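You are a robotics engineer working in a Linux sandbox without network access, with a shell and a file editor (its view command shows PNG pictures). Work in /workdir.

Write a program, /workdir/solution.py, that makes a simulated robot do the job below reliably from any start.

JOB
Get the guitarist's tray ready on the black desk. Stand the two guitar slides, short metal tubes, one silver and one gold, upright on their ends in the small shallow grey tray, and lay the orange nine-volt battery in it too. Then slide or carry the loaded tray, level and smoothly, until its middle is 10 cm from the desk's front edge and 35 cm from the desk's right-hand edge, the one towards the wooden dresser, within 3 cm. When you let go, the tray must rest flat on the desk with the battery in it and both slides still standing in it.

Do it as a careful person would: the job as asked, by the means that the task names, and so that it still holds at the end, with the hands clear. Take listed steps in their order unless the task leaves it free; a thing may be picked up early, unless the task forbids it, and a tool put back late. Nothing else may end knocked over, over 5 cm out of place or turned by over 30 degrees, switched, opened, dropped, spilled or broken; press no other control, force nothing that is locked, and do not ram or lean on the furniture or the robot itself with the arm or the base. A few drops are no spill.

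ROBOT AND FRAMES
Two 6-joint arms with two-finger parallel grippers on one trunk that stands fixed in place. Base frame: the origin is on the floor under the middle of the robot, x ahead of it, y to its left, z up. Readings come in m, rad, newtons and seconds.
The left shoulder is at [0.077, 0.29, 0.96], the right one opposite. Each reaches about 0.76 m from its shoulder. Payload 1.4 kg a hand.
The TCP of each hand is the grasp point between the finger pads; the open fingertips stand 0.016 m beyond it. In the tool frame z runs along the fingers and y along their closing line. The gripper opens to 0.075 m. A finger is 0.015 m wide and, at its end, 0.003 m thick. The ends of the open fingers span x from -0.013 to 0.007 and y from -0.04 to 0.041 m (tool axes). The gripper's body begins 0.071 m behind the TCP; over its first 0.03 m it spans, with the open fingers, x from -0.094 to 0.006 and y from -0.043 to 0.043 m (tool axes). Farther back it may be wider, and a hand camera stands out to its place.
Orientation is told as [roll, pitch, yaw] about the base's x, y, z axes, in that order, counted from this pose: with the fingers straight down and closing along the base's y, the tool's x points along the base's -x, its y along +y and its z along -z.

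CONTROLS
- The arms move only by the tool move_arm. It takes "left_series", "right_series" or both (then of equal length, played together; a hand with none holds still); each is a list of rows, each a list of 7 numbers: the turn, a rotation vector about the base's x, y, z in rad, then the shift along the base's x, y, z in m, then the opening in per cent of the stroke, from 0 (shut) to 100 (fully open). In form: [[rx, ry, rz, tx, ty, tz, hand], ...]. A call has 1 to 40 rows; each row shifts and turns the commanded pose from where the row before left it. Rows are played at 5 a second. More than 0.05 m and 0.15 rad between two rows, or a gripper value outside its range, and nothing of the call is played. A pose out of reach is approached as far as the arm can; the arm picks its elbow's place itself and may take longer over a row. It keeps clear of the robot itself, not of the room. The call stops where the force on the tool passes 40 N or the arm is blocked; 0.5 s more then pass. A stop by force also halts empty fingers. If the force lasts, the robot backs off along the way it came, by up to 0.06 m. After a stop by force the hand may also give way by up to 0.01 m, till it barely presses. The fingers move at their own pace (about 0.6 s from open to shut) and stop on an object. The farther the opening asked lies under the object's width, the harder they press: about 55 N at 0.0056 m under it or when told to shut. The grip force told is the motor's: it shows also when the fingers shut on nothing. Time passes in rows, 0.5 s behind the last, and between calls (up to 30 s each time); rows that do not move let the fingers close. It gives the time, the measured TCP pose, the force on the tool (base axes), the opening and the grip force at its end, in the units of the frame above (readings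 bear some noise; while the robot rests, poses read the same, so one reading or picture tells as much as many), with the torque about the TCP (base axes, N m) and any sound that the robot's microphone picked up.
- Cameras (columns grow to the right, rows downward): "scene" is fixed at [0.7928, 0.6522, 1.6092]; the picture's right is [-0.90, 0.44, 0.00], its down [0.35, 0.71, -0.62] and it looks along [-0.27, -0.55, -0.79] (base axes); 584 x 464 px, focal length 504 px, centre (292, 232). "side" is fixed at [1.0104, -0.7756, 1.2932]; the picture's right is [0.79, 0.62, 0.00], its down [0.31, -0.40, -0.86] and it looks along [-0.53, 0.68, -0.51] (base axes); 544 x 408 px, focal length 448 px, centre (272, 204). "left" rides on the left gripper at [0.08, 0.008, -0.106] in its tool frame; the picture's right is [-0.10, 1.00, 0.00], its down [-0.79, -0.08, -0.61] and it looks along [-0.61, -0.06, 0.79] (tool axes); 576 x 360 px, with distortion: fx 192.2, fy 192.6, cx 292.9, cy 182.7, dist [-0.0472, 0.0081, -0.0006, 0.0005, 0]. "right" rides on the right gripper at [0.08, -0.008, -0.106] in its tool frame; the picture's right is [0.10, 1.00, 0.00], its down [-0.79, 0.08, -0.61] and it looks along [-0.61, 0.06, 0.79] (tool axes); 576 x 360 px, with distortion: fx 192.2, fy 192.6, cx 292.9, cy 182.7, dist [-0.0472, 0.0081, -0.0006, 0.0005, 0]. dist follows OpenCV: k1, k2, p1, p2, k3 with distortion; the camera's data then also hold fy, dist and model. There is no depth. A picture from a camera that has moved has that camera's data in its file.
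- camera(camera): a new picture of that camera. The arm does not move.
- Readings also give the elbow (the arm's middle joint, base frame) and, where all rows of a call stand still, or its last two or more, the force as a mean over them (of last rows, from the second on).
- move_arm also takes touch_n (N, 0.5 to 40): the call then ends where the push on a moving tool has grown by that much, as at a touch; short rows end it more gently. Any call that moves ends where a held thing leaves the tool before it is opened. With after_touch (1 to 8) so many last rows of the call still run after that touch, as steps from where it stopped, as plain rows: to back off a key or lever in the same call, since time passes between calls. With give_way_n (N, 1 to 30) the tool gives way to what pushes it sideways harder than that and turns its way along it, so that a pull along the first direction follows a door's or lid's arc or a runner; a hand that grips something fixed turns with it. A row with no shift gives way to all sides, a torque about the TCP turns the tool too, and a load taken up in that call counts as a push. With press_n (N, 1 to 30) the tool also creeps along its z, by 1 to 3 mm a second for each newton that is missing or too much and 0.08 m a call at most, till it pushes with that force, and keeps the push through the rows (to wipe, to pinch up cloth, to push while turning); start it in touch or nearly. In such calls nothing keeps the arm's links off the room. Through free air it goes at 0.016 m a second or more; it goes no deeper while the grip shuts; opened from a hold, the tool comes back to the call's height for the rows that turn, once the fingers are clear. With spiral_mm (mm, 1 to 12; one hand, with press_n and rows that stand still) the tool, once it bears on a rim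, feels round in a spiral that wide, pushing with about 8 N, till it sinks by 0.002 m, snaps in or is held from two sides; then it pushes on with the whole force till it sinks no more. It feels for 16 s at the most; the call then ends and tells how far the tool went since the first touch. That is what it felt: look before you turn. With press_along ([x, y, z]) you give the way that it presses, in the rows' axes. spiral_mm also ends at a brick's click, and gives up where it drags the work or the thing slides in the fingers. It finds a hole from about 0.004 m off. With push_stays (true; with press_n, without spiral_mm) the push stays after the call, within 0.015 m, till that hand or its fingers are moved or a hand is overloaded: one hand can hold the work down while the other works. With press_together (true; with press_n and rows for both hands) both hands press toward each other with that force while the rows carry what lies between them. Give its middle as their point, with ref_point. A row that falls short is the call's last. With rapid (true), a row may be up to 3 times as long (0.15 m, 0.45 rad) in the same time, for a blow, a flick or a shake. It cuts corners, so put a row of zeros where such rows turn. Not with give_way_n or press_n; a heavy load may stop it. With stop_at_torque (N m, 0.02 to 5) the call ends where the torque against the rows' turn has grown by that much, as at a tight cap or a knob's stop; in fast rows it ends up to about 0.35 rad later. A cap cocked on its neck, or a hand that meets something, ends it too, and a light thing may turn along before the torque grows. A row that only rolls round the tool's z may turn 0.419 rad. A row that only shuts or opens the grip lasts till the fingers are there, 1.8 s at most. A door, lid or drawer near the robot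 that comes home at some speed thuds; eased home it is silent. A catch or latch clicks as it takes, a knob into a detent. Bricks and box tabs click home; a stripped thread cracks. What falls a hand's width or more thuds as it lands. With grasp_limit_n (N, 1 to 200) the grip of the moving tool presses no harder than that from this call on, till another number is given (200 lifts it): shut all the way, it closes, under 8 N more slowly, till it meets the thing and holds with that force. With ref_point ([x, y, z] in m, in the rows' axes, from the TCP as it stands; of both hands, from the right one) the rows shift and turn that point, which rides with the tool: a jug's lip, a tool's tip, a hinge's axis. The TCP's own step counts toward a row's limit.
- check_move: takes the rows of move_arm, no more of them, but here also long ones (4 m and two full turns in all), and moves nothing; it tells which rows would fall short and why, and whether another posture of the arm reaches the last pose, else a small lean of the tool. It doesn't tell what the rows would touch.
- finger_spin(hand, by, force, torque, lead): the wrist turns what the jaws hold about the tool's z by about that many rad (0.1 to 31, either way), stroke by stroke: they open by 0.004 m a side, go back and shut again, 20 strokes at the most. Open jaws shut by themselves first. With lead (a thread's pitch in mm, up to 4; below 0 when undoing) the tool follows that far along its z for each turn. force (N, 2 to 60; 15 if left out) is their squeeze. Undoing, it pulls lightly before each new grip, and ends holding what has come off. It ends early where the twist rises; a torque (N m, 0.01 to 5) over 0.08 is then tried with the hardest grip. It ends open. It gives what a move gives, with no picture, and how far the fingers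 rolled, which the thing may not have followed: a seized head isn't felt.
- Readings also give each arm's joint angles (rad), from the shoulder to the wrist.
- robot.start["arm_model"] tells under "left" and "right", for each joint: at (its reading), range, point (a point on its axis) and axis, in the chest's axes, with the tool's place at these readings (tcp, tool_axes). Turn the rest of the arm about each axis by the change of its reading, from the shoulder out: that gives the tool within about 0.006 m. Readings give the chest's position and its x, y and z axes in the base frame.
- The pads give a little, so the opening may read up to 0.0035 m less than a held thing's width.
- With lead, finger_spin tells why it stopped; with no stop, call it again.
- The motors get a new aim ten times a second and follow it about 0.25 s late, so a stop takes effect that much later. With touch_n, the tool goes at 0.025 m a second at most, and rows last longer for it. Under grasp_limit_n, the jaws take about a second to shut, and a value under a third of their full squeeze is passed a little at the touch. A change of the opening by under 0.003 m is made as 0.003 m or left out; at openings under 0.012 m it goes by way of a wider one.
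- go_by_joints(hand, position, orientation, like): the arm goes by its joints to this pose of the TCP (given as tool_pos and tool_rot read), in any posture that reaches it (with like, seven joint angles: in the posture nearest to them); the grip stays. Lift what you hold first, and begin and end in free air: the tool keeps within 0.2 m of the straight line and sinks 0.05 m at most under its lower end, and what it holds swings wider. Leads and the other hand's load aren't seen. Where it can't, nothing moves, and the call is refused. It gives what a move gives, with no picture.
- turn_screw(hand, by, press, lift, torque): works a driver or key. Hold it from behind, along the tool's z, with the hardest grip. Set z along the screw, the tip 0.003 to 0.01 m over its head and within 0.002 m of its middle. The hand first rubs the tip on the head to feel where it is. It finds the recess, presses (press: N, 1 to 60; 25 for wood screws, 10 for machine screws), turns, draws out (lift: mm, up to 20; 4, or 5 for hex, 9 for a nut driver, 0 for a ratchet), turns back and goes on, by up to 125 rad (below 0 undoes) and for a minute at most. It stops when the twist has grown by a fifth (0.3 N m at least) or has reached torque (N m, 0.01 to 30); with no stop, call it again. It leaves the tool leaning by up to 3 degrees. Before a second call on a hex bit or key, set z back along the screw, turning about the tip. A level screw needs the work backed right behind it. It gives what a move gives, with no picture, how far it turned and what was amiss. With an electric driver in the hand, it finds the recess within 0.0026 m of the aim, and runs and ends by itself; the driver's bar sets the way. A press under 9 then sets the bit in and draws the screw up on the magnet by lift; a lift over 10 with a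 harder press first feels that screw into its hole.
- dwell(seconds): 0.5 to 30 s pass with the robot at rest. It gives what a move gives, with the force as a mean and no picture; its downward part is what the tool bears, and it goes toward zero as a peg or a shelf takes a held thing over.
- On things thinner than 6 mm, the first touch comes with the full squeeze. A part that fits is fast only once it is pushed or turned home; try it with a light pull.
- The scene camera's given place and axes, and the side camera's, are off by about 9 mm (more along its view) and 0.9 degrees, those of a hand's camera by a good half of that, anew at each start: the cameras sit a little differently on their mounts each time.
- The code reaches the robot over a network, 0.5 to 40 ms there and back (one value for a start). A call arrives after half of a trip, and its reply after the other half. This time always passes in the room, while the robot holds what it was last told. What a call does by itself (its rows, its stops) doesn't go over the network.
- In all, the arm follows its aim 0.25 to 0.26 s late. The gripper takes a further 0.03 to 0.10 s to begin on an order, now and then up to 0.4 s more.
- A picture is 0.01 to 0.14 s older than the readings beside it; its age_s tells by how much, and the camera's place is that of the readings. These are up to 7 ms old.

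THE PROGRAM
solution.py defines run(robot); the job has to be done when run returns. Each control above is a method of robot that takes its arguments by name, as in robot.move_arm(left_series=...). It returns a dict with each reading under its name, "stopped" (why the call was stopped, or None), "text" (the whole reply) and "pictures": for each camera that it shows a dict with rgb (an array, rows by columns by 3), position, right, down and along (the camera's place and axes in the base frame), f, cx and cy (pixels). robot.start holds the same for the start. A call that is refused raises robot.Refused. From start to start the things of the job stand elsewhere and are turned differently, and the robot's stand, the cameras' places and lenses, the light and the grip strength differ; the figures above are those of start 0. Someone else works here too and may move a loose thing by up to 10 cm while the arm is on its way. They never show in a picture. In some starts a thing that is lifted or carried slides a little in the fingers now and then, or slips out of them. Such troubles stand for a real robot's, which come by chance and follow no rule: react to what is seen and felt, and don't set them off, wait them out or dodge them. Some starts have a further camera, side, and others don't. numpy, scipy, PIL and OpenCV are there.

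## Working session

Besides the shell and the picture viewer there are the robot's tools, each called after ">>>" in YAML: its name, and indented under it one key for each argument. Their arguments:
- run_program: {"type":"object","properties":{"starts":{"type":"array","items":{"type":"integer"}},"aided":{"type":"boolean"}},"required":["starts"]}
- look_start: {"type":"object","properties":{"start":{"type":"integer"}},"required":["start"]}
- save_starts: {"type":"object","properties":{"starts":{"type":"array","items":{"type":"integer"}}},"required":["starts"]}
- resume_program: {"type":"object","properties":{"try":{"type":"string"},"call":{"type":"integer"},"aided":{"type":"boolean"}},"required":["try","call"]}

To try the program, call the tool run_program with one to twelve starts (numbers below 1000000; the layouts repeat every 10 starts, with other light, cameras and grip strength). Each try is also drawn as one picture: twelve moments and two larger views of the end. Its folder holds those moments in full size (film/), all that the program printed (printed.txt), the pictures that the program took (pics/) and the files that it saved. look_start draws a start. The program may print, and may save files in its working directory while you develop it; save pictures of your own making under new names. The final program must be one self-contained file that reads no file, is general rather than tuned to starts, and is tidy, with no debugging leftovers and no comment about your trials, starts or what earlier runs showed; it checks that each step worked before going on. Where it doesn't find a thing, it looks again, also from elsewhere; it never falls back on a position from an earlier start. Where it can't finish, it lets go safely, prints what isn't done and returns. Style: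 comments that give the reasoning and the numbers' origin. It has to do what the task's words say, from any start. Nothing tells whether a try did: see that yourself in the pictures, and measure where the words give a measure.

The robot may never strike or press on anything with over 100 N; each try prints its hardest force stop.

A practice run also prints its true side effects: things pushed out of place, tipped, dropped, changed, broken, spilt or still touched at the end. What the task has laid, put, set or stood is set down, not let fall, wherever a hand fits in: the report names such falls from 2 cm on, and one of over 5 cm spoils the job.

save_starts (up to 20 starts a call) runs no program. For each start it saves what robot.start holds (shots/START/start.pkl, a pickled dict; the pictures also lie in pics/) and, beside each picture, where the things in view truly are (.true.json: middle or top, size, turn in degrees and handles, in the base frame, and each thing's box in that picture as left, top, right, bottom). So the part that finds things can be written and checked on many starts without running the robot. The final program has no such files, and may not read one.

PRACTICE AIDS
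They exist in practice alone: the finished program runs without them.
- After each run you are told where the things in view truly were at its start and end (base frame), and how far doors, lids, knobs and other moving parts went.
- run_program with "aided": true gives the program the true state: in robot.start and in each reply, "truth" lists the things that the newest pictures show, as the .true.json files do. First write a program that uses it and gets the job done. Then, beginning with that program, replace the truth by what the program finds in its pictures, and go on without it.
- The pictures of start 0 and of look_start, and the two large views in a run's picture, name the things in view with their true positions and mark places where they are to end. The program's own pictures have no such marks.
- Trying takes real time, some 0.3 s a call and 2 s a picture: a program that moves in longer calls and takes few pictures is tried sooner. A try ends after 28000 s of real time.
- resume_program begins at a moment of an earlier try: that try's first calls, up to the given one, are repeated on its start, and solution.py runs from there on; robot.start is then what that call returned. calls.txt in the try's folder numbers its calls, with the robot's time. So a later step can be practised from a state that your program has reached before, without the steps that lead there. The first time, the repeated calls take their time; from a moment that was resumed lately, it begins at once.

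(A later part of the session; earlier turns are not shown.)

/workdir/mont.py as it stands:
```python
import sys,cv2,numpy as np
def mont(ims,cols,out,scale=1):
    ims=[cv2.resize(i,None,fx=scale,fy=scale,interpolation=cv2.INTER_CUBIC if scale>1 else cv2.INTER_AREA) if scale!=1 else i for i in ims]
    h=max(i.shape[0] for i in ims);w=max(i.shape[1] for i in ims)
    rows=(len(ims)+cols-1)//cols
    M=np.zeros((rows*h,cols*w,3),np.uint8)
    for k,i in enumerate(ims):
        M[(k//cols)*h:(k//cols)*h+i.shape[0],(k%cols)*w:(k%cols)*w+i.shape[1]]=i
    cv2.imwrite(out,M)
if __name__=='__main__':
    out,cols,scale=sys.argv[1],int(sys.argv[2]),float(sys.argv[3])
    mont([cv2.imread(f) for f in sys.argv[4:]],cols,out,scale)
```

View /workdir/tmp/a.png

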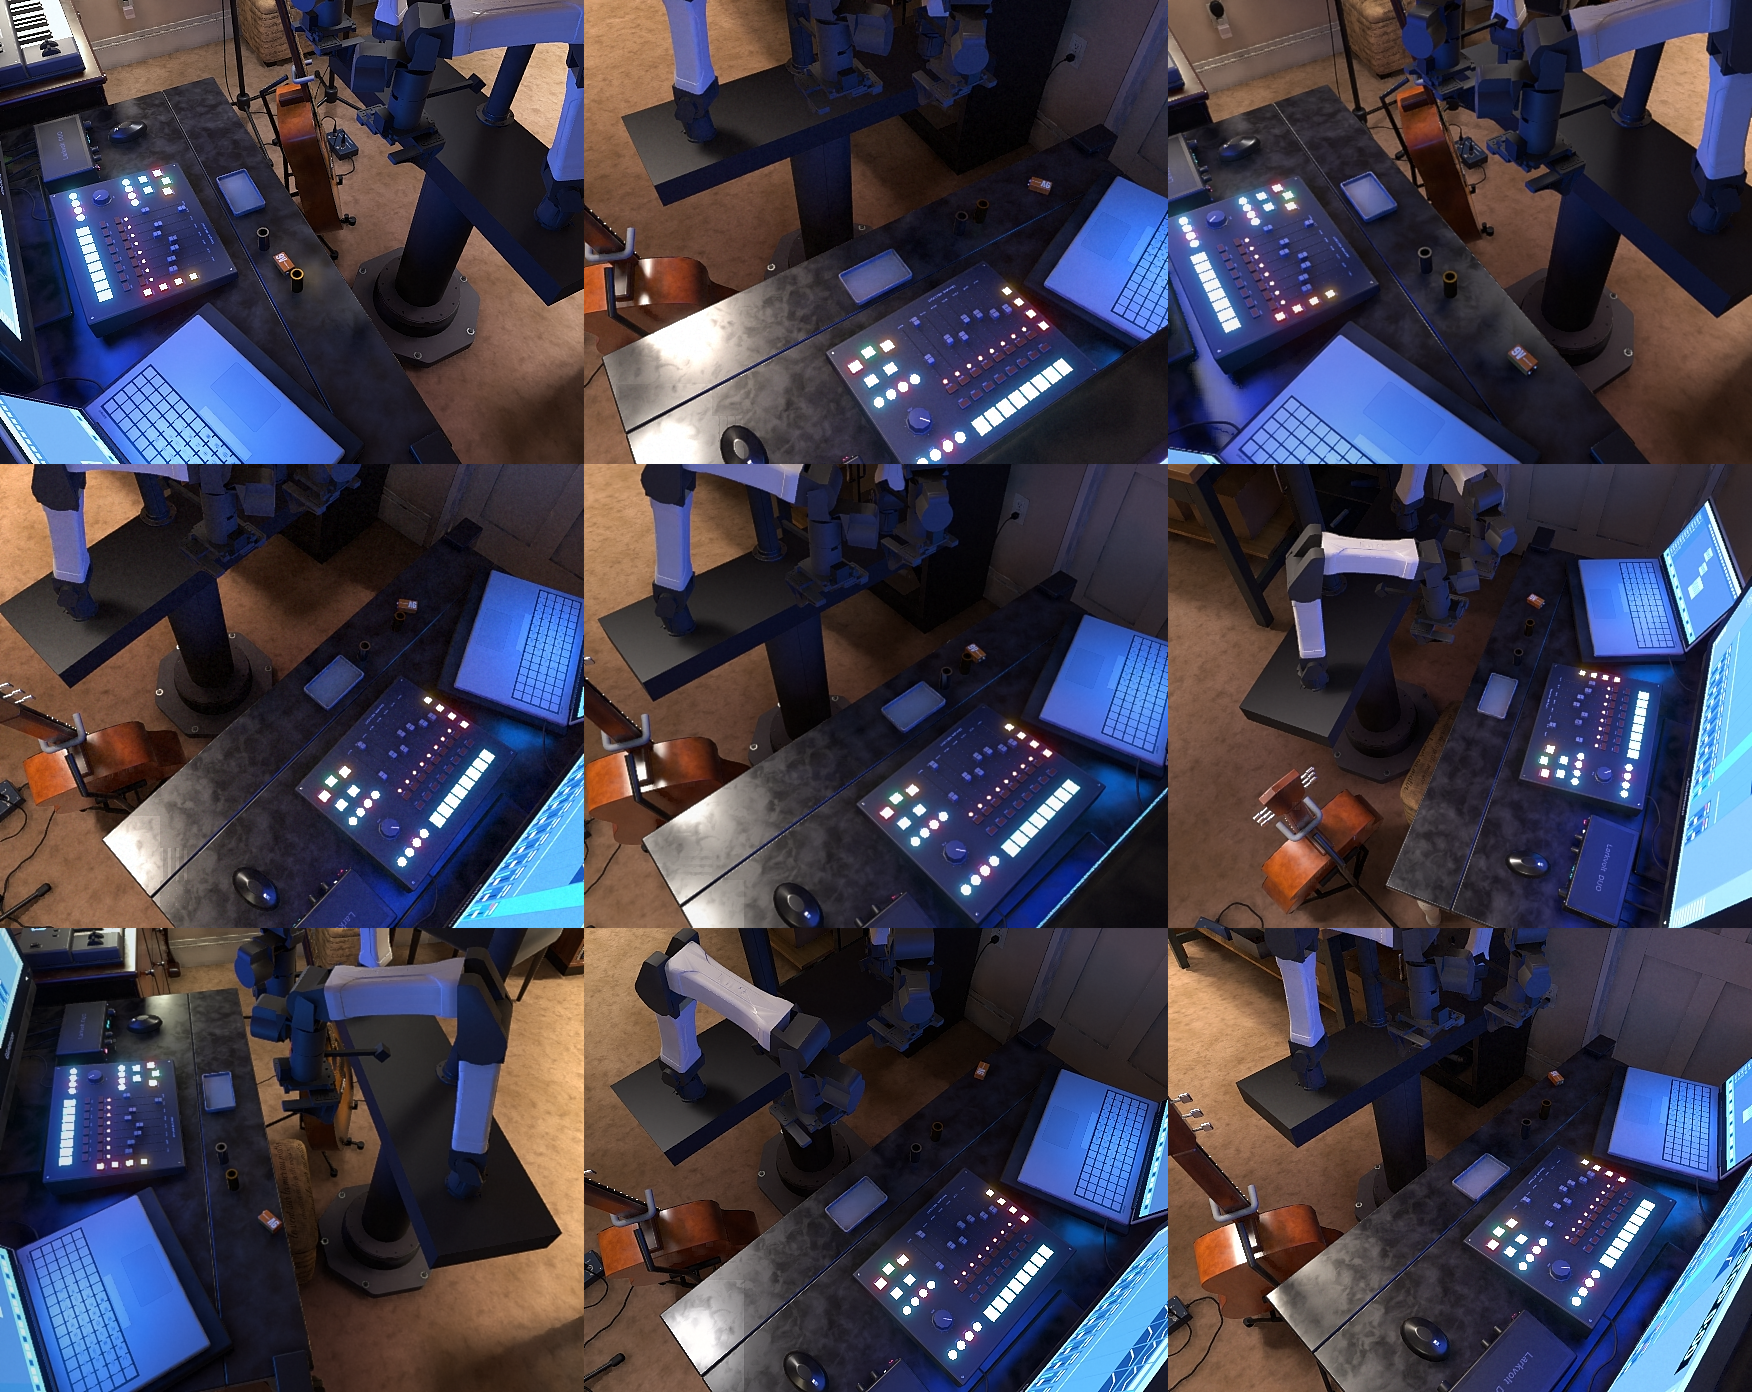

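View /workdir/tmp/b.png

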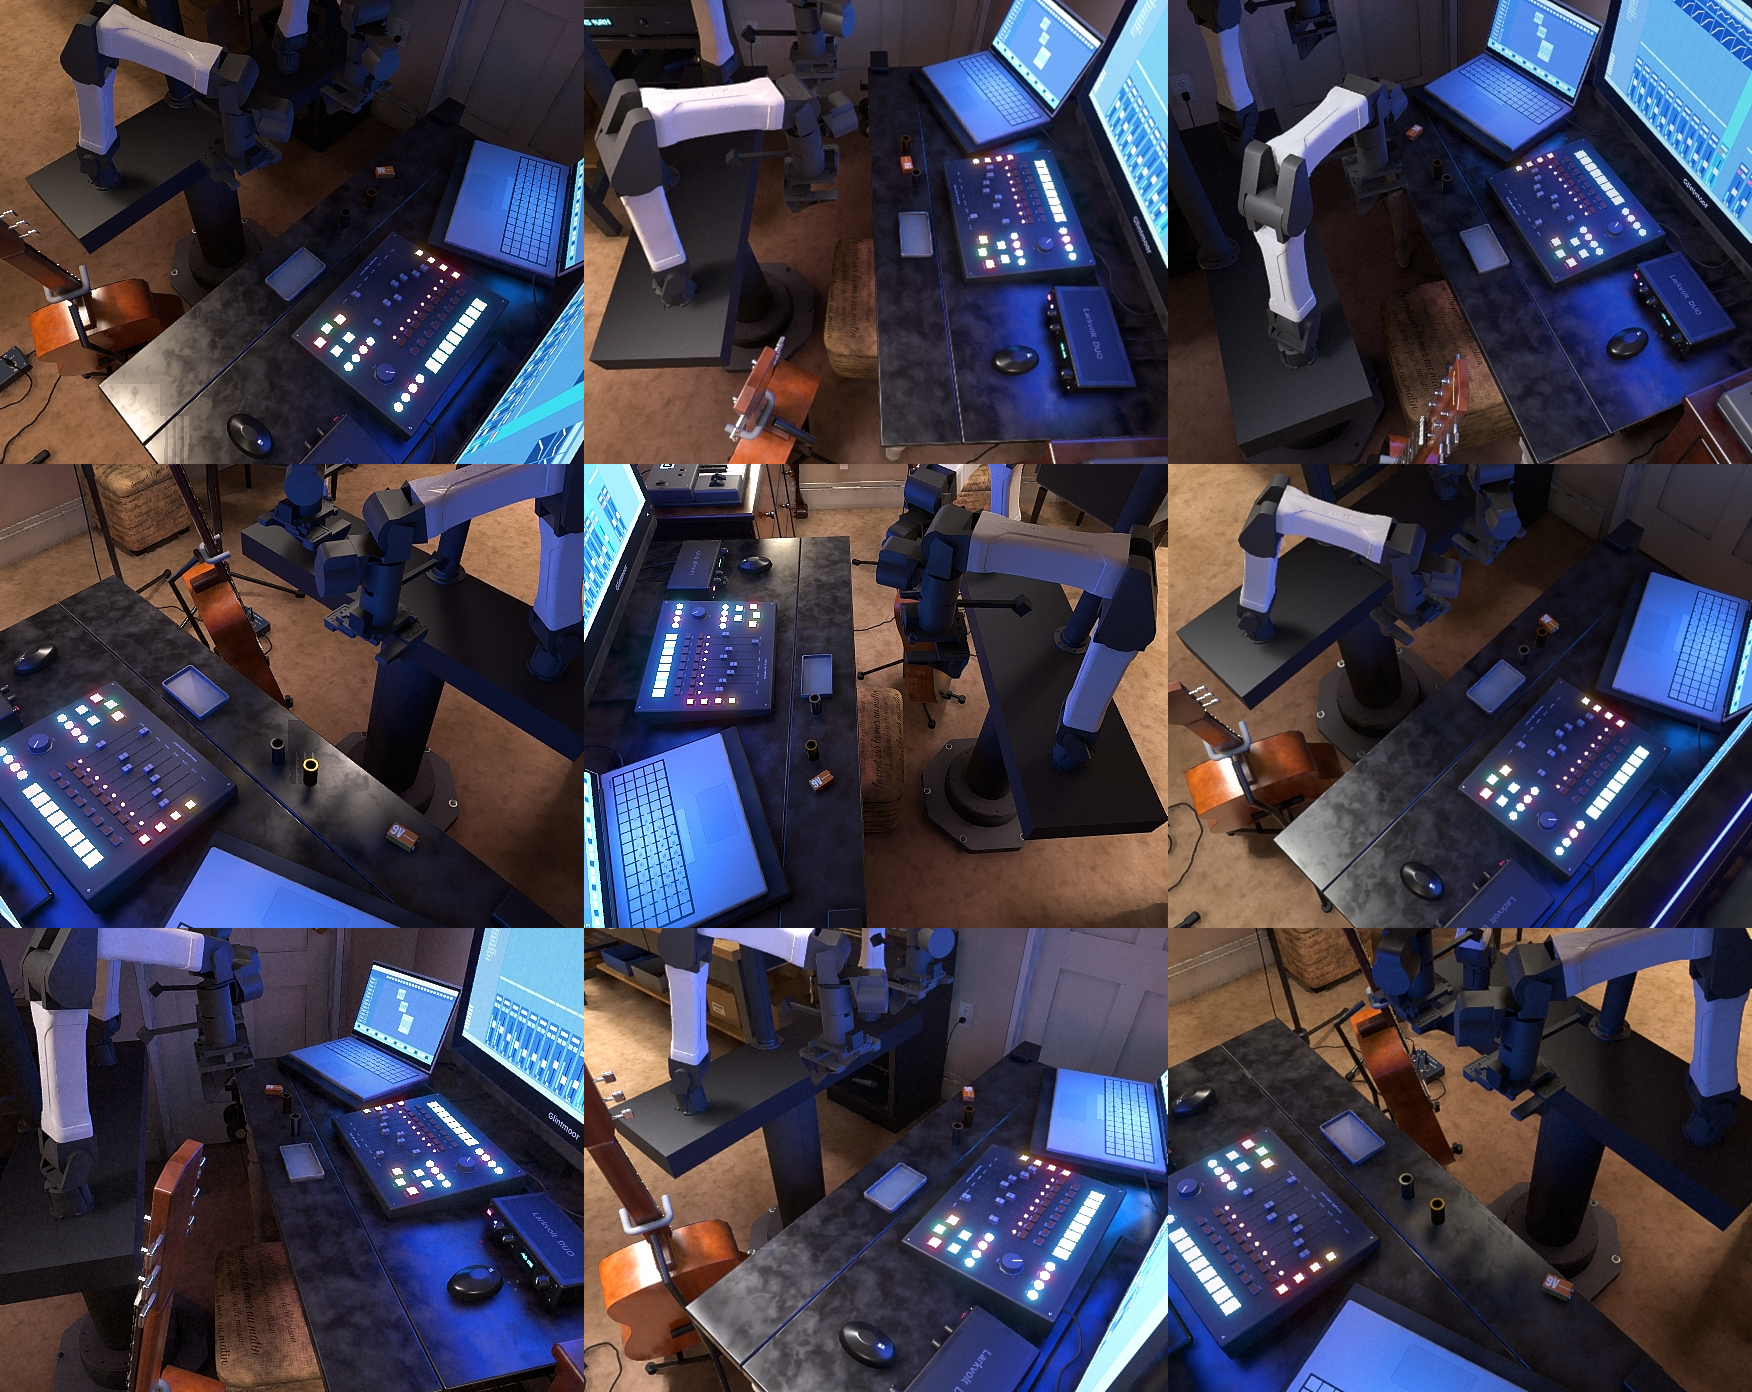

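```bash
cd /workdir; python3 mont.py tmp/d.png 3 1 shots/{0,1,2,3,4,5,6,7,8,9,10,11}/pics/000_left.png
```

```text
(no output)
```

View /workdir/tmp/c.png

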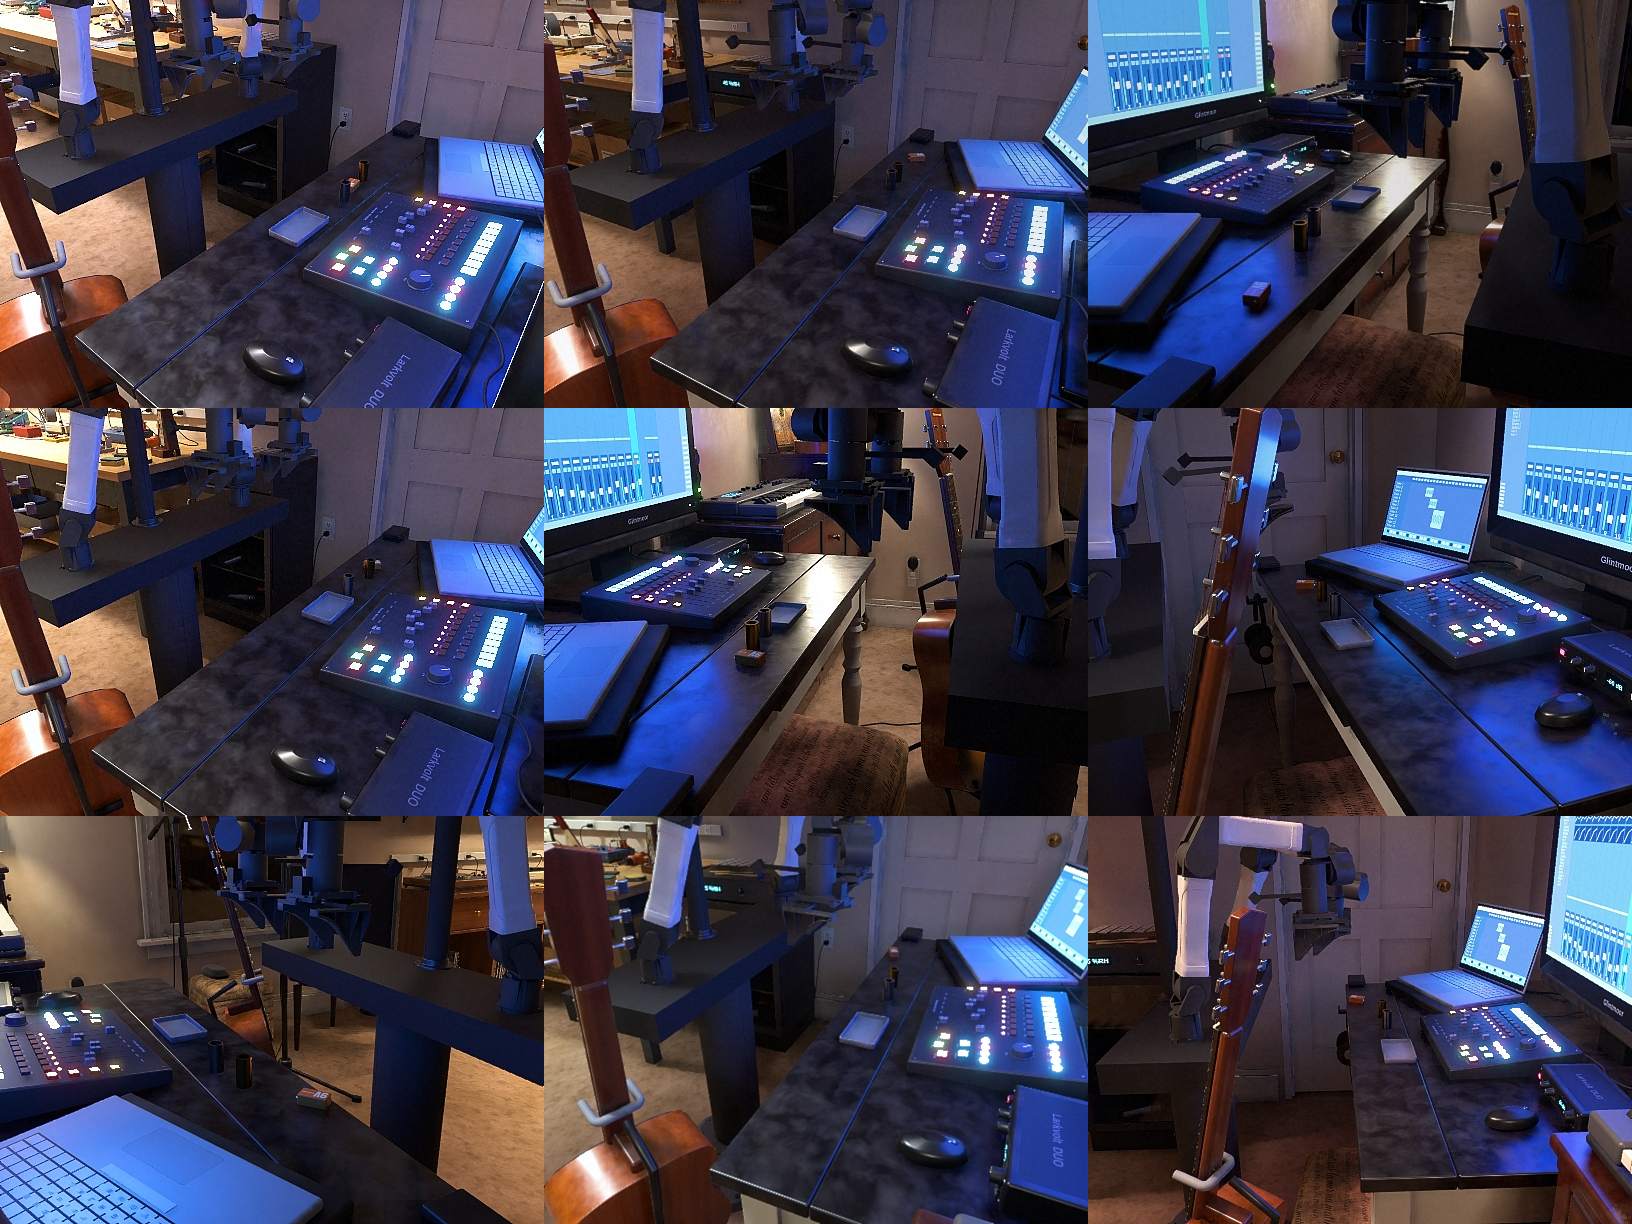

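View /workdir/tmp/d.png

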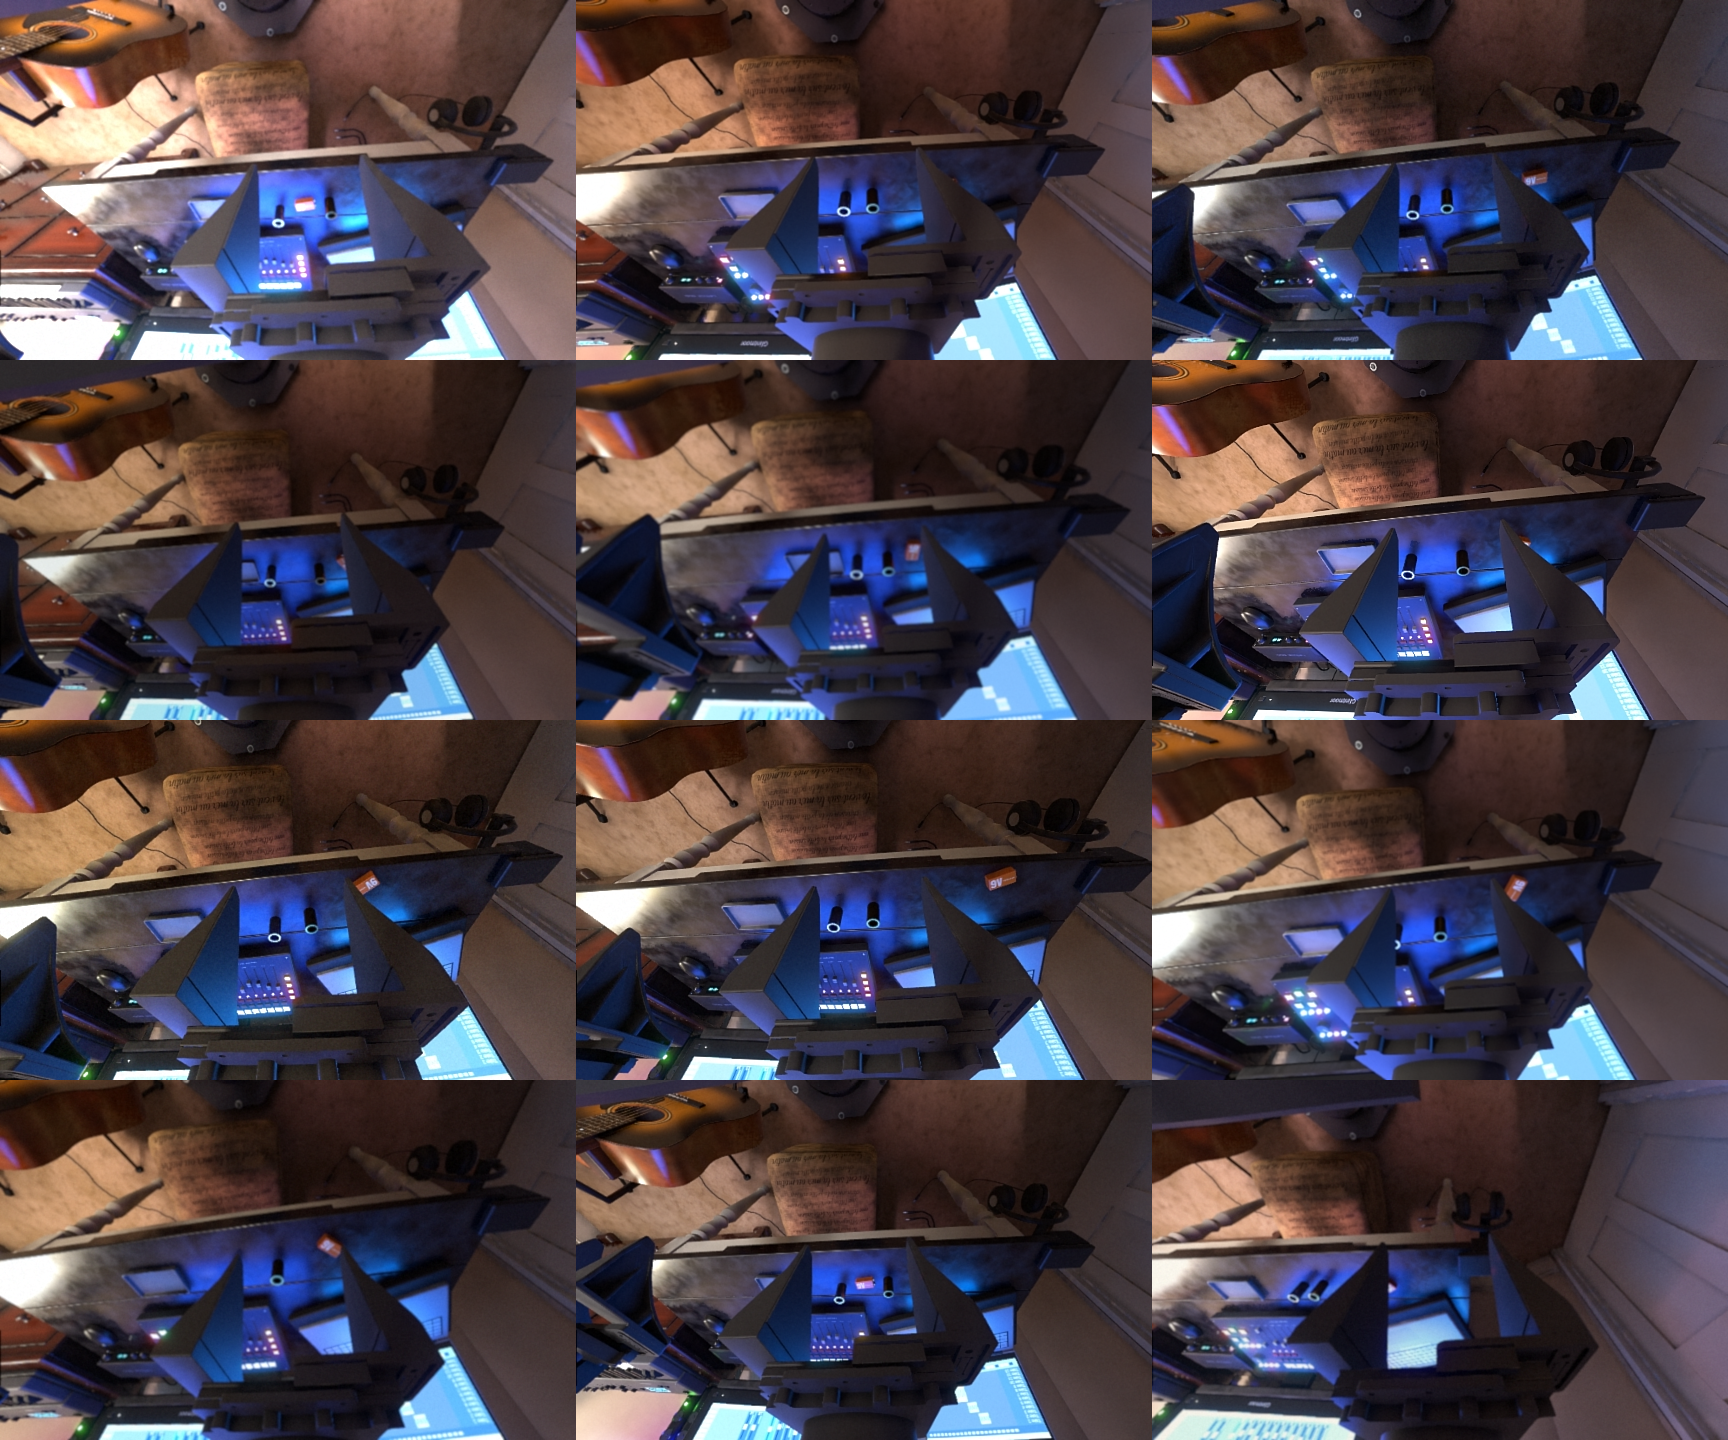

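```bash
cd /workdir; cat > solution.py <<'E'
import numpy as np, pickle
from scipy.spatial.transform import Rotation as Rot
R0=np.diag([-1.,1,-1])
def rot(rpy): return Rot.from_euler('xyz',rpy).as_matrix()@R0
LOG=[]
def run(robot):
    st={'r':robot.start}
    def go(h,p,rpy,op=100,step=0.03,**k):
        r=st['r']; p0=np.array(r[h+'_tool_pos']); Ra=rot(r[h+'_tool_rot'])
        d=np.array(p)-p0; w=Rot.from_matrix(rot(rpy)@Ra.T).as_rotvec()
        n=int(max(1,np.ceil(np.linalg.norm(d)/step),np.ceil(np.linalg.norm(w)/0.12)))
        rows=[list(w/n)+list(d/n)+[op]]*n
        r=robot.move_arm(**{h+'_series':rows},**k); st['r']=r
        print('go',h,np.round(p,3),rpy,'->',r[h+'_tool_pos'],r[h+'_tool_rot'],r[h+'_force'],r['stopped'],list(r['pictures']),r['clock'])
        return r
    def cam(h,tag):
        r=robot.camera(camera=h); LOG.append((tag,r)); return r
    T=robot.start['truth']
    print(T)
    tray=[t for t in T if t['name']=='cell tray'][0]['centre']
    sl=sorted([t['centre'] for t in T if t['name']=='guitar slide'],key=lambda c:c[1])
    r=go('right',[0.33,-0.28,1.0],[0,0,0]); print(r['text'])
    r=go('left',[0.50,0.12,0.95],[0,0,0]); r=cam('left','a'); print(r['text'], r.keys())
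    go('left',[0.50,0.12,0.95],[0,0,0]);go('left',[0.50,0.12,0.95],[0,0,0],op=0); cam('left','b')
    go('left',[0.56,0.12,0.92],[0,0,0],op=0); cam('left','c')
    go('left',[0.58,0.12,0.92],[0,0.4,0],op=0); cam('left','d')
    go('left',[sl[0][0],sl[0][1],0.87],[0,0,0],op=100); cam('left','e')
    go('left',[sl[0][0],sl[0][1],0.84],[0,0,0],op=100); cam('left','f');cam('scene','fs');cam('side','fs')
    go('left',[tray[0],tray[1],0.87],[0,0,0],op=100); cam('left','g')
    go('left',[tray[0],tray[1],0.82],[0,0,0],op=60); cam('left','h')
    go('left',[tray[0],tray[1],0.90],[0,0,0],op=60)
    go('left',[0.4,0.2,0.95],[0,0,0],op=100)
    go('right',[0.5,-0.3,0.95],[0,0,0],op=0); cam('right','i')
    go('right',[0.58,-0.35,0.95],[0,0.3,0],op=0); cam('right','j')
    pickle.dump(LOG,open('log.pkl','wb'))
E
```

```text
(no output)
```

>>> run_program:
  starts: [0]
  aided: true

```text
start 0: the program ran to its end; ended at 15 s after 26 calls; force stops 0; side effects: none; picture: runs/002_start0/film.png
truly, at the start (base frame, m): guitar slide middle [0.576, 0.049, 0.785], turned -177.0 degrees; cell tray middle [0.563, -0.114, 0.767], turned -90.0 degrees; guitar slide middle [0.558, 0.172, 0.785], turned -59.0 degrees; nine volt battery middle [0.559, 0.114, 0.768], turned 97.0 degrees; desk top top [0.545, -0.015, 0.76], turned -90.0 degrees; acoustic guitar low e tuning peg middle [0.31, -0.494, 1.045], turned to 0.0 degrees (shut -720.0, open 720.0); acoustic guitar a string tuning peg middle [0.319, -0.499, 1.084], turned to 0.0 degrees (shut -720.0, open 720.0); acoustic guitar d string tuning peg middle [0.329, -0.503, 1.124], turned to 0.0 degrees (shut -720.0, open 720.0)
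truly, at the end (base frame, m): guitar slide middle [0.576, 0.049, 0.785], turned -177.0 degrees; cell tray middle [0.563, -0.114, 0.767], turned -90.0 degrees; guitar slide middle [0.558, 0.172, 0.785], turned -59.0 degrees; nine volt battery middle [0.559, 0.114, 0.768], turned 97.0 degrees; desk top top [0.545, -0.015, 0.76], turned -90.0 degrees; acoustic guitar low e tuning peg middle [0.31, -0.494, 1.045], turned to 0.0 degrees (shut -720.0, open 720.0); acoustic guitar a string tuning peg middle [0.319, -0.499, 1.084], turned to 0.0 degrees (shut -720.0, open 720.0); acoustic guitar d string tuning peg middle [0.329, -0.503, 1.124], turned to 0.0 degrees (shut -720.0, open 720.0); fader controller record button middle [0.722, -0.221, 0.799], slid to -0.0 (shut 0.0, open 0.002); fader controller play button middle [0.711, -0.189, 0.798], slid to -0.0 (shut 0.0, open 0.002); fader controller rewind button middle [0.718, -0.156, 0.799], slid to -0.0 (shut 0.0, open 0.002); fader controller marker button middle [0.758, -0.212, 0.803], slid to -0.0 (shut 0.0, open 0.002); fader controller stop button middle [0.757, -0.175, 0.803], slid to -0.0 (shut 0.0, open 0.002); click fader middle [0.705, -0.091, 0.802], slid to -0.0 (shut 0.0, open 0.1); computer mouse middle [0.745, -0.432, 0.777], turned -82.0 degrees; fader controller new button middle [0.74, 0.087, 0.802], slid to -0.0 (shut 0.0, open 0.002)
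truly, parts that move: acoustic guitar low e tuning peg turns from -720 (shut) to 720 (open) degrees: 0 at the start, 0 to 0 on the way, 0 at the end; acoustic guitar a string tuning peg turns from -720 (shut) to 720 (open) degrees: 0 at the start, 0 to 0 on the way, 0 at the end; acoustic guitar d string tuning peg turns from -720 (shut) to 720 (open) degrees: 0 at the start, 0 to 0 on the way, 0 at the end; fader controller play button slides from 0 (shut) to 2 (open) mm: -0 at the start, -0 to -0 on the way, -0 at the end; fader controller record button slides from 0 (shut) to 2 (open) mm: -0 at the start, -0 to -0 on the way, -0 at the end; fader controller new button slides from 0 (shut) to 2 (open) mm: -0 at the start, -0 to -0 on the way, -0 at the end; keys fader slides from 0 (shut) to 100 (open) mm: 50 at the start, 50 to 50 on the way, 50 at the end; fader controller loop button slides from 0 (shut) to 2 (open) mm: -0 at the start, -0 to -0 on the way, -0 at the end
0]}]
go right [ 0.33 -0.28  1.  ] [0, 0, 0] -> [0.3281, -0.2802, 1.0002] [-0.009, 0.0, -0.005] [-3.8, -0.1, -1.3] None [] 1.6
clock: 1.6
left_tool_pos: [0.3061, 0.134, 0.9971]
left_tool_rot: [0.003, -0.004, -0.004]
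left_force: [-0.5, -0.2, -0.2]
left_moment: [0.04, -0.03, -0.02]
left_width: 0.075
left_grip_force: 0.0
left_joint angles: [0.524, 0.239, 0.0, 1.489, 1.414, 1.576, 0.518]
left_elbow: [0.1311, 0.2591, 1.217]
right_tool_pos: [0.3281, -0.2802, 1.0002]
right_tool_rot: [-0.009, 0.0, -0.005]
right_force: [-3.8, -0.1, -1.3]
right_moment: [-0.03, 0.0, -0.1]
right_width: 0.075
right_grip_force: 0.0
right_joint angles: [0.066, 0.157, 0.0, 1.576, 1.408, 1.578, 0.072]
right_elbow: [0.1209, -0.296, 1.2212]
right joints allow a turn about the tool's z of: [2.094, -2.269]
chest position: [0.0002, 0.0001, 0.9601]
chest axes: [[1.0, 0.0, 0.0], [0.0, 1.0, 0.0], [0.0, 0.0, 1.0]]
go left [0.5  0.12 0.95] [0, 0, 0] -> [0.4244, 0.1246, 0.9705] [0.002, -0.014, -0.001] [-5.4, 1.7, -1.5] None [] 3.1
taken dict_keys(['stopped', 'text', 'taken', 'truth', 'pictures'])
go left [0.5  0.12 0.95] [0, 0, 0] -> [0.4303, 0.1258, 0.9655] [-0.002, -0.012, 0.002] [-5.3, 0.7, -0.7] None [] 3.8
go left [0.5  0.12 0.95] [0, 0, 0] -> [0.4348, 0.1244, 0.9641] [-0.005, -0.019, 0.002] [-1.3, 0.9, 0.2] None [] 5.1
go left [0.56 0.12 0.92] [0, 0, 0] -> [0.4416, 0.1243, 0.9597] [-0.003, -0.019, 0.004] [-8.3, 2.4, -2.5] None [] 5.8
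go left [0.58 0.12 0.92] [0, 0.4, 0] -> [0.4415, 0.124, 0.9588] [-0.003, -0.018, 0.003] [-6.2, 2.3, -2.3] None [] 6.6
go left [0.576 0.049 0.87 ] [0, 0, 0] -> [0.4488, 0.1213, 0.9527] [-0.007, -0.026, 0.003] [-6.5, 1.6, -2.4] None [] 7.8
go left [0.576 0.049 0.84 ] [0, 0, 0] -> [0.4543, 0.118, 0.9473] [-0.014, -0.026, 0.002] [-6.2, 3.2, -1.7] None [] 8.6
go left [ 0.563 -0.114  0.87 ] [0, 0, 0] -> [0.4566, 0.113, 0.9436] [-0.014, -0.028, 0.002] [-8.0, 4.3, -1.8] None [] 9.4
go left [ 0.563 -0.114  0.82 ] [0, 0, 0] -> [0.4613, 0.104, 0.9377] [-0.017, -0.035, 0.0] [3.6, -0.7, 1.0] None [] 10.2
go left [ 0.563 -0.114  0.9  ] [0, 0, 0] -> [0.4619, 0.1009, 0.9367] [-0.021, -0.042, -0.002] [-8.6, 4.3, -1.8] None [] 10.9
go left [0.4  0.2  0.95] [0, 0, 0] -> [0.3994, 0.1996, 0.9429] [0.005, 0.014, 0.009] [8.7, -2.2, 2.3] None [] 12.2
go right [ 0.5  -0.3   0.95] [0, 0, 0] -> [0.4729, -0.295, 0.9587] [0.002, -0.012, 0.003] [4.9, 0.1, 2.6] None [] 14.3
go right [ 0.58 -0.35  0.95] [0, 0.3, 0] -> [0.4732, -0.2957, 0.9581] [0.003, -0.011, 0.002] [-5.0, 0.5, -2.1] None [] 15.0
```

```bash
cd /workdir; ls runs/002_start0 runs/002_start0/pics | head -70; cat runs/002_start0/calls.txt | head -8 | cut -c1-300; python3 -c "
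import cv2,numpy as np
from mont import mont
def g(f,x0,y0,x1,y1,s):
    i=cv2.imread(f)[y0:y1,x0:x1]; i=(255*(i/255.)**0.5).astype(np.uint8); return cv2.resize(i,None,fx=s,fy=s,interpolation=cv2.INTER_CUBIC)
mont([g('shots/2/pics/000_side.png',230,0,450,170,3.5),g('shots/6/pics/000_side.png',200,0,420,170,3.5),g('shots/8/pics/000_side.png',130,0,350,170,3.5),g('shots/4/pics/000_side.png',230,0,450,170,3.5)],2,'tmp/a.png')
"
```

```text
runs/002_start0:
calls.txt
film
film.png
log.pkl
pics
printed.txt
solution.py

runs/002_start0/pics:
000_left.json
000_left.png
000_right.json
000_right.png
000_scene.json
000_scene.png
000_side.json
000_side.png
003_left.json
003_left.png
007_left.json
007_left.png
009_left.json
009_left.png
011_left.json
011_left.png
013_left.json
013_left.png
015_left.json
015_left.png
016_scene.json
016_scene.png
017_side.json
017_side.png
019_left.json
019_left.png
021_left.json
021_left.png
026_right.json
026_right.png
028_right.json
028_right.png
1 1.6 s move_arm
2 3.1 s move_arm
3 3.1 s camera
4 3.8 s move_arm
5 5.1 s move_arm
6 5.1 s camera
7 5.8 s move_arm
8 5.8 s camera
```

View /workdir/tmp/a.png

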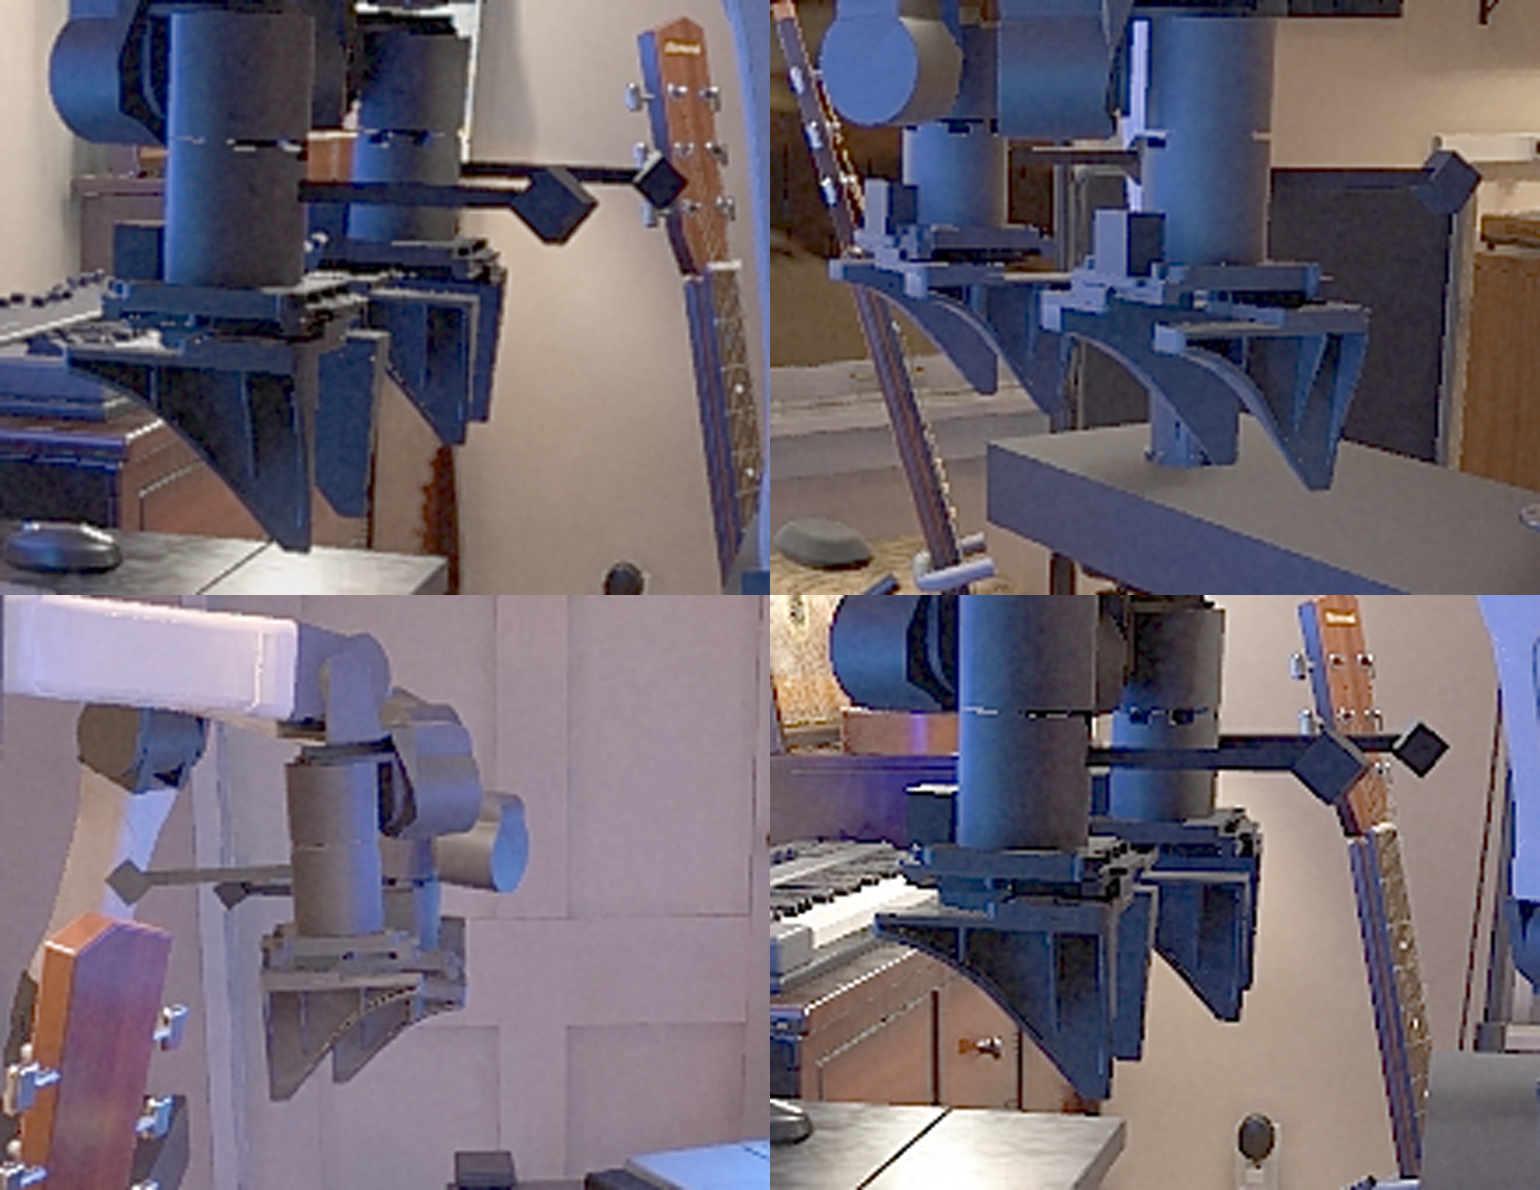

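```bash
cd /workdir; cat > kin.py <<'E'
import numpy as np
from scipy.spatial.transform import Rotation as Rot
from scipy.optimize import least_squares
R0=np.diag([-1.,1,-1])
def rot(rpy): return Rot.from_euler('xyz',rpy).as_matrix()@R0
def lean(yaw,tilt): return Rot.from_euler('yz',[-tilt,yaw]).as_matrix()@R0
def rod(w):
    import cv2
    return cv2.Rodrigues(np.asarray(w,float))[0]
class Kin:
    def __init__(s,start,h):
        m=start['arm_model'][h]; k=[0,1,3,4,5,6]
        s.at=np.array(m['at'])[k]; s.rng=np.array(m['range'])[k]; s.pt=np.array(m['point'])[k]+start['chest position']; s.ax=np.array(m['axis'])[k]
        s.tcp=np.array(m['tcp'])+start['chest position']; s.R=np.array(m['tool_axes']).T
    def fk(s,q,full=False):
        R=np.eye(3);t=np.zeros(3);P=[];A=[]
        for i in range(6):
            P.append(R@s.pt[i]+t);A.append(R@s.ax[i])
            r=rod(s.ax[i]*(q[i]-s.at[i])); t=t+R@(s.pt[i]-r@s.pt[i]); R=R@r
        if full: return R@s.tcp+t,R@s.R,np.array(P),np.array(A)
        return R@s.tcp+t,R@s.R
    def ik(s,p,R,q0=None):
        def f(q):
            a,b=s.fk(q); return np.r_[a-p,0.3*Rot.from_matrix(b@R.T).as_rotvec()]
        r=least_squares(f,s.at if q0 is None else q0,bounds=(s.rng[:,0],s.rng[:,1]),xtol=1e-5,ftol=1e-6)
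        return r.x,np.linalg.norm(r.fun)
E
python3 -c "
from kin import *
import pickle
s=pickle.load(open('shots/0/start.pkl','rb'))
K=Kin(s,'left')
print(K.fk(np.array([0.524, 0.239, 1.489, 1.414, 1.576, 0.518])))
for p in [(0.576,0.049,.79),(0.563,-0.15,.79),(0.525,-0.22,.79),(0.525,-0.15,.775),(0.51,-0.165,.79),(0.55,0.28,.775)]:
    p=np.array(p); rad=np.arctan2(p[1]-.3,p[0]-.06)
    print(p,'radial',np.degrees(rad).round())
    for dy in [-45,-30,-15,0,15,30,45]:
        out=[]
        for dz in [0,0.05,0.1]:
          for t in range(0,80,2):
            q,e=K.ik(p+[0,0,dz],lean(rad+np.radians(dy),np.radians(t)))
            if e<1e-3 and q[2]>0.45: break
          out.append(t)
        print('   ',dy,out,q.round(2))
"; tail -c 1500 runs/002_start0/printed.txt | head -3 >/dev/null
```

```text
(array([0.3056473 , 0.13412666, 0.9970966 ]), array([[-0.99999351,  0.00596629,  0.00227794],
       [ 0.00606237,  0.99998597,  0.00468536],
       [-0.00226473,  0.00478483, -1.00000088]]))
[0.576 0.049 0.79 ] radial -26.0
    -45 [26, 30, 34] [ 0.38  1.11  0.52  1.09  1.13 -0.77]
    -30 [24, 26, 30] [ 0.41  1.09  0.57  1.03  1.3  -0.5 ]
    -15 [22, 24, 28] [ 0.43  1.08  0.57  1.01  1.44 -0.25]
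    0 [22, 24, 28] [0.45 1.05 0.63 0.97 1.57 0.  ]
    15 [22, 24, 28] [0.47 1.08 0.57 1.01 1.7  0.25]
    30 [24, 26, 30] [0.5  1.09 0.57 1.03 1.84 0.5 ]
    45 [26, 30, 34] [0.53 1.11 0.52 1.09 2.01 0.77]
[ 0.563 -0.15   0.79 ] radial -42.0
    -45 [64, 66, 68] [ 0.56  1.28  0.54  0.36  0.71 -0.48]
    -30 [54, 54, 58] [ 0.63  1.19  0.61  0.43  1.05 -0.37]
    -15 [48, 50, 52] [ 0.68  1.2   0.53  0.52  1.33 -0.19]
    0 [46, 48, 50] [0.73 1.23 0.47 0.57 1.57 0.  ]
    15 [48, 50, 52] [0.78 1.2  0.53 0.52 1.81 0.19]
    30 [54, 54, 58] [0.83 1.19 0.61 0.43 2.09 0.37]
    45 [64, 66, 68] [0.9  1.28 0.54 0.36 2.43 0.49]
[ 0.525 -0.22   0.79 ] radial -48.0
    -45 [78, 76, 78] [ 0.66  1.36  0.54  0.03  0.63 -0.29]
    -30 [62, 62, 64] [ 0.73  1.28  0.51  0.32  1.01 -0.31]
    -15 [56, 56, 58] [ 0.79  1.25  0.5   0.4   1.31 -0.17]
    0 [54, 54, 56] [0.84 1.26 0.47 0.43 1.57 0.  ]
    15 [56, 56, 58] [0.89 1.25 0.5  0.4  1.84 0.17]
    30 [62, 62, 64] [0.95 1.28 0.51 0.32 2.13 0.31]
    45 [78, 76, 78] [1.02 1.36 0.53 0.03 2.51 0.29]
[ 0.525 -0.15   0.775] radial -44.0
    -45 [52, 54, 56] [ 0.63  1.27  0.46  0.68  0.85 -0.64]
    -30 [44, 46, 48] [ 0.69  1.2   0.54  0.66  1.13 -0.43]
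    -15 [40, 42, 44] [ 0.73  1.19  0.54  0.67  1.36 -0.22]
    0 [40, 40, 44] [0.77 1.14 0.64 0.59 1.57 0.  ]
    15 [40, 42, 44] [0.81 1.19 0.54 0.67 1.78 0.22]
    30 [44, 46, 48] [0.85 1.2  0.54 0.66 2.01 0.44]
    45 [52, 54, 56] [0.91 1.27 0.46 0.69 2.3  0.64]
[ 0.51  -0.165  0.79 ] radial -46.0
    -45 [52, 54, 58] [ 0.66  1.21  0.54  0.63  0.82 -0.62]
    -30 [44, 46, 50] [ 0.71  1.14  0.62  0.61  1.12 -0.42]
    -15 [40, 42, 46] [ 0.76  1.12  0.63  0.61  1.35 -0.21]
    0 [40, 42, 44] [0.8  1.15 0.56 0.66 1.57 0.  ]
    15 [40, 42, 46] [0.84 1.12 0.63 0.61 1.79 0.21]
    30 [44, 46, 50] [0.89 1.14 0.62 0.61 2.03 0.42]
    45 [52, 54, 58] [0.95 1.21 0.54 0.63 2.32 0.62]
[0.55  0.28  0.775] radial -2.0
    -45 [0, 0, 6] [ 0.08  1.09  0.58  1.4   1.5  -0.75]
    -30 [0, 2, 6] [ 0.07  1.12  0.51  1.42  1.52 -0.5 ]
    -15 [2, 4, 6] [ 0.05  1.15  0.45  1.43  1.55 -0.25]
    0 [2, 4, 8] [0.04 1.06 0.64 1.31 1.57 0.  ]
    15 [2, 4, 6] [0.03 1.15 0.45 1.43 1.6  0.25]
    30 [0, 2, 6] [0.02 1.12 0.51 1.42 1.62 0.5 ]
    45 [0, 0, 6] [0.   1.09 0.58 1.4  1.64 0.75]
```

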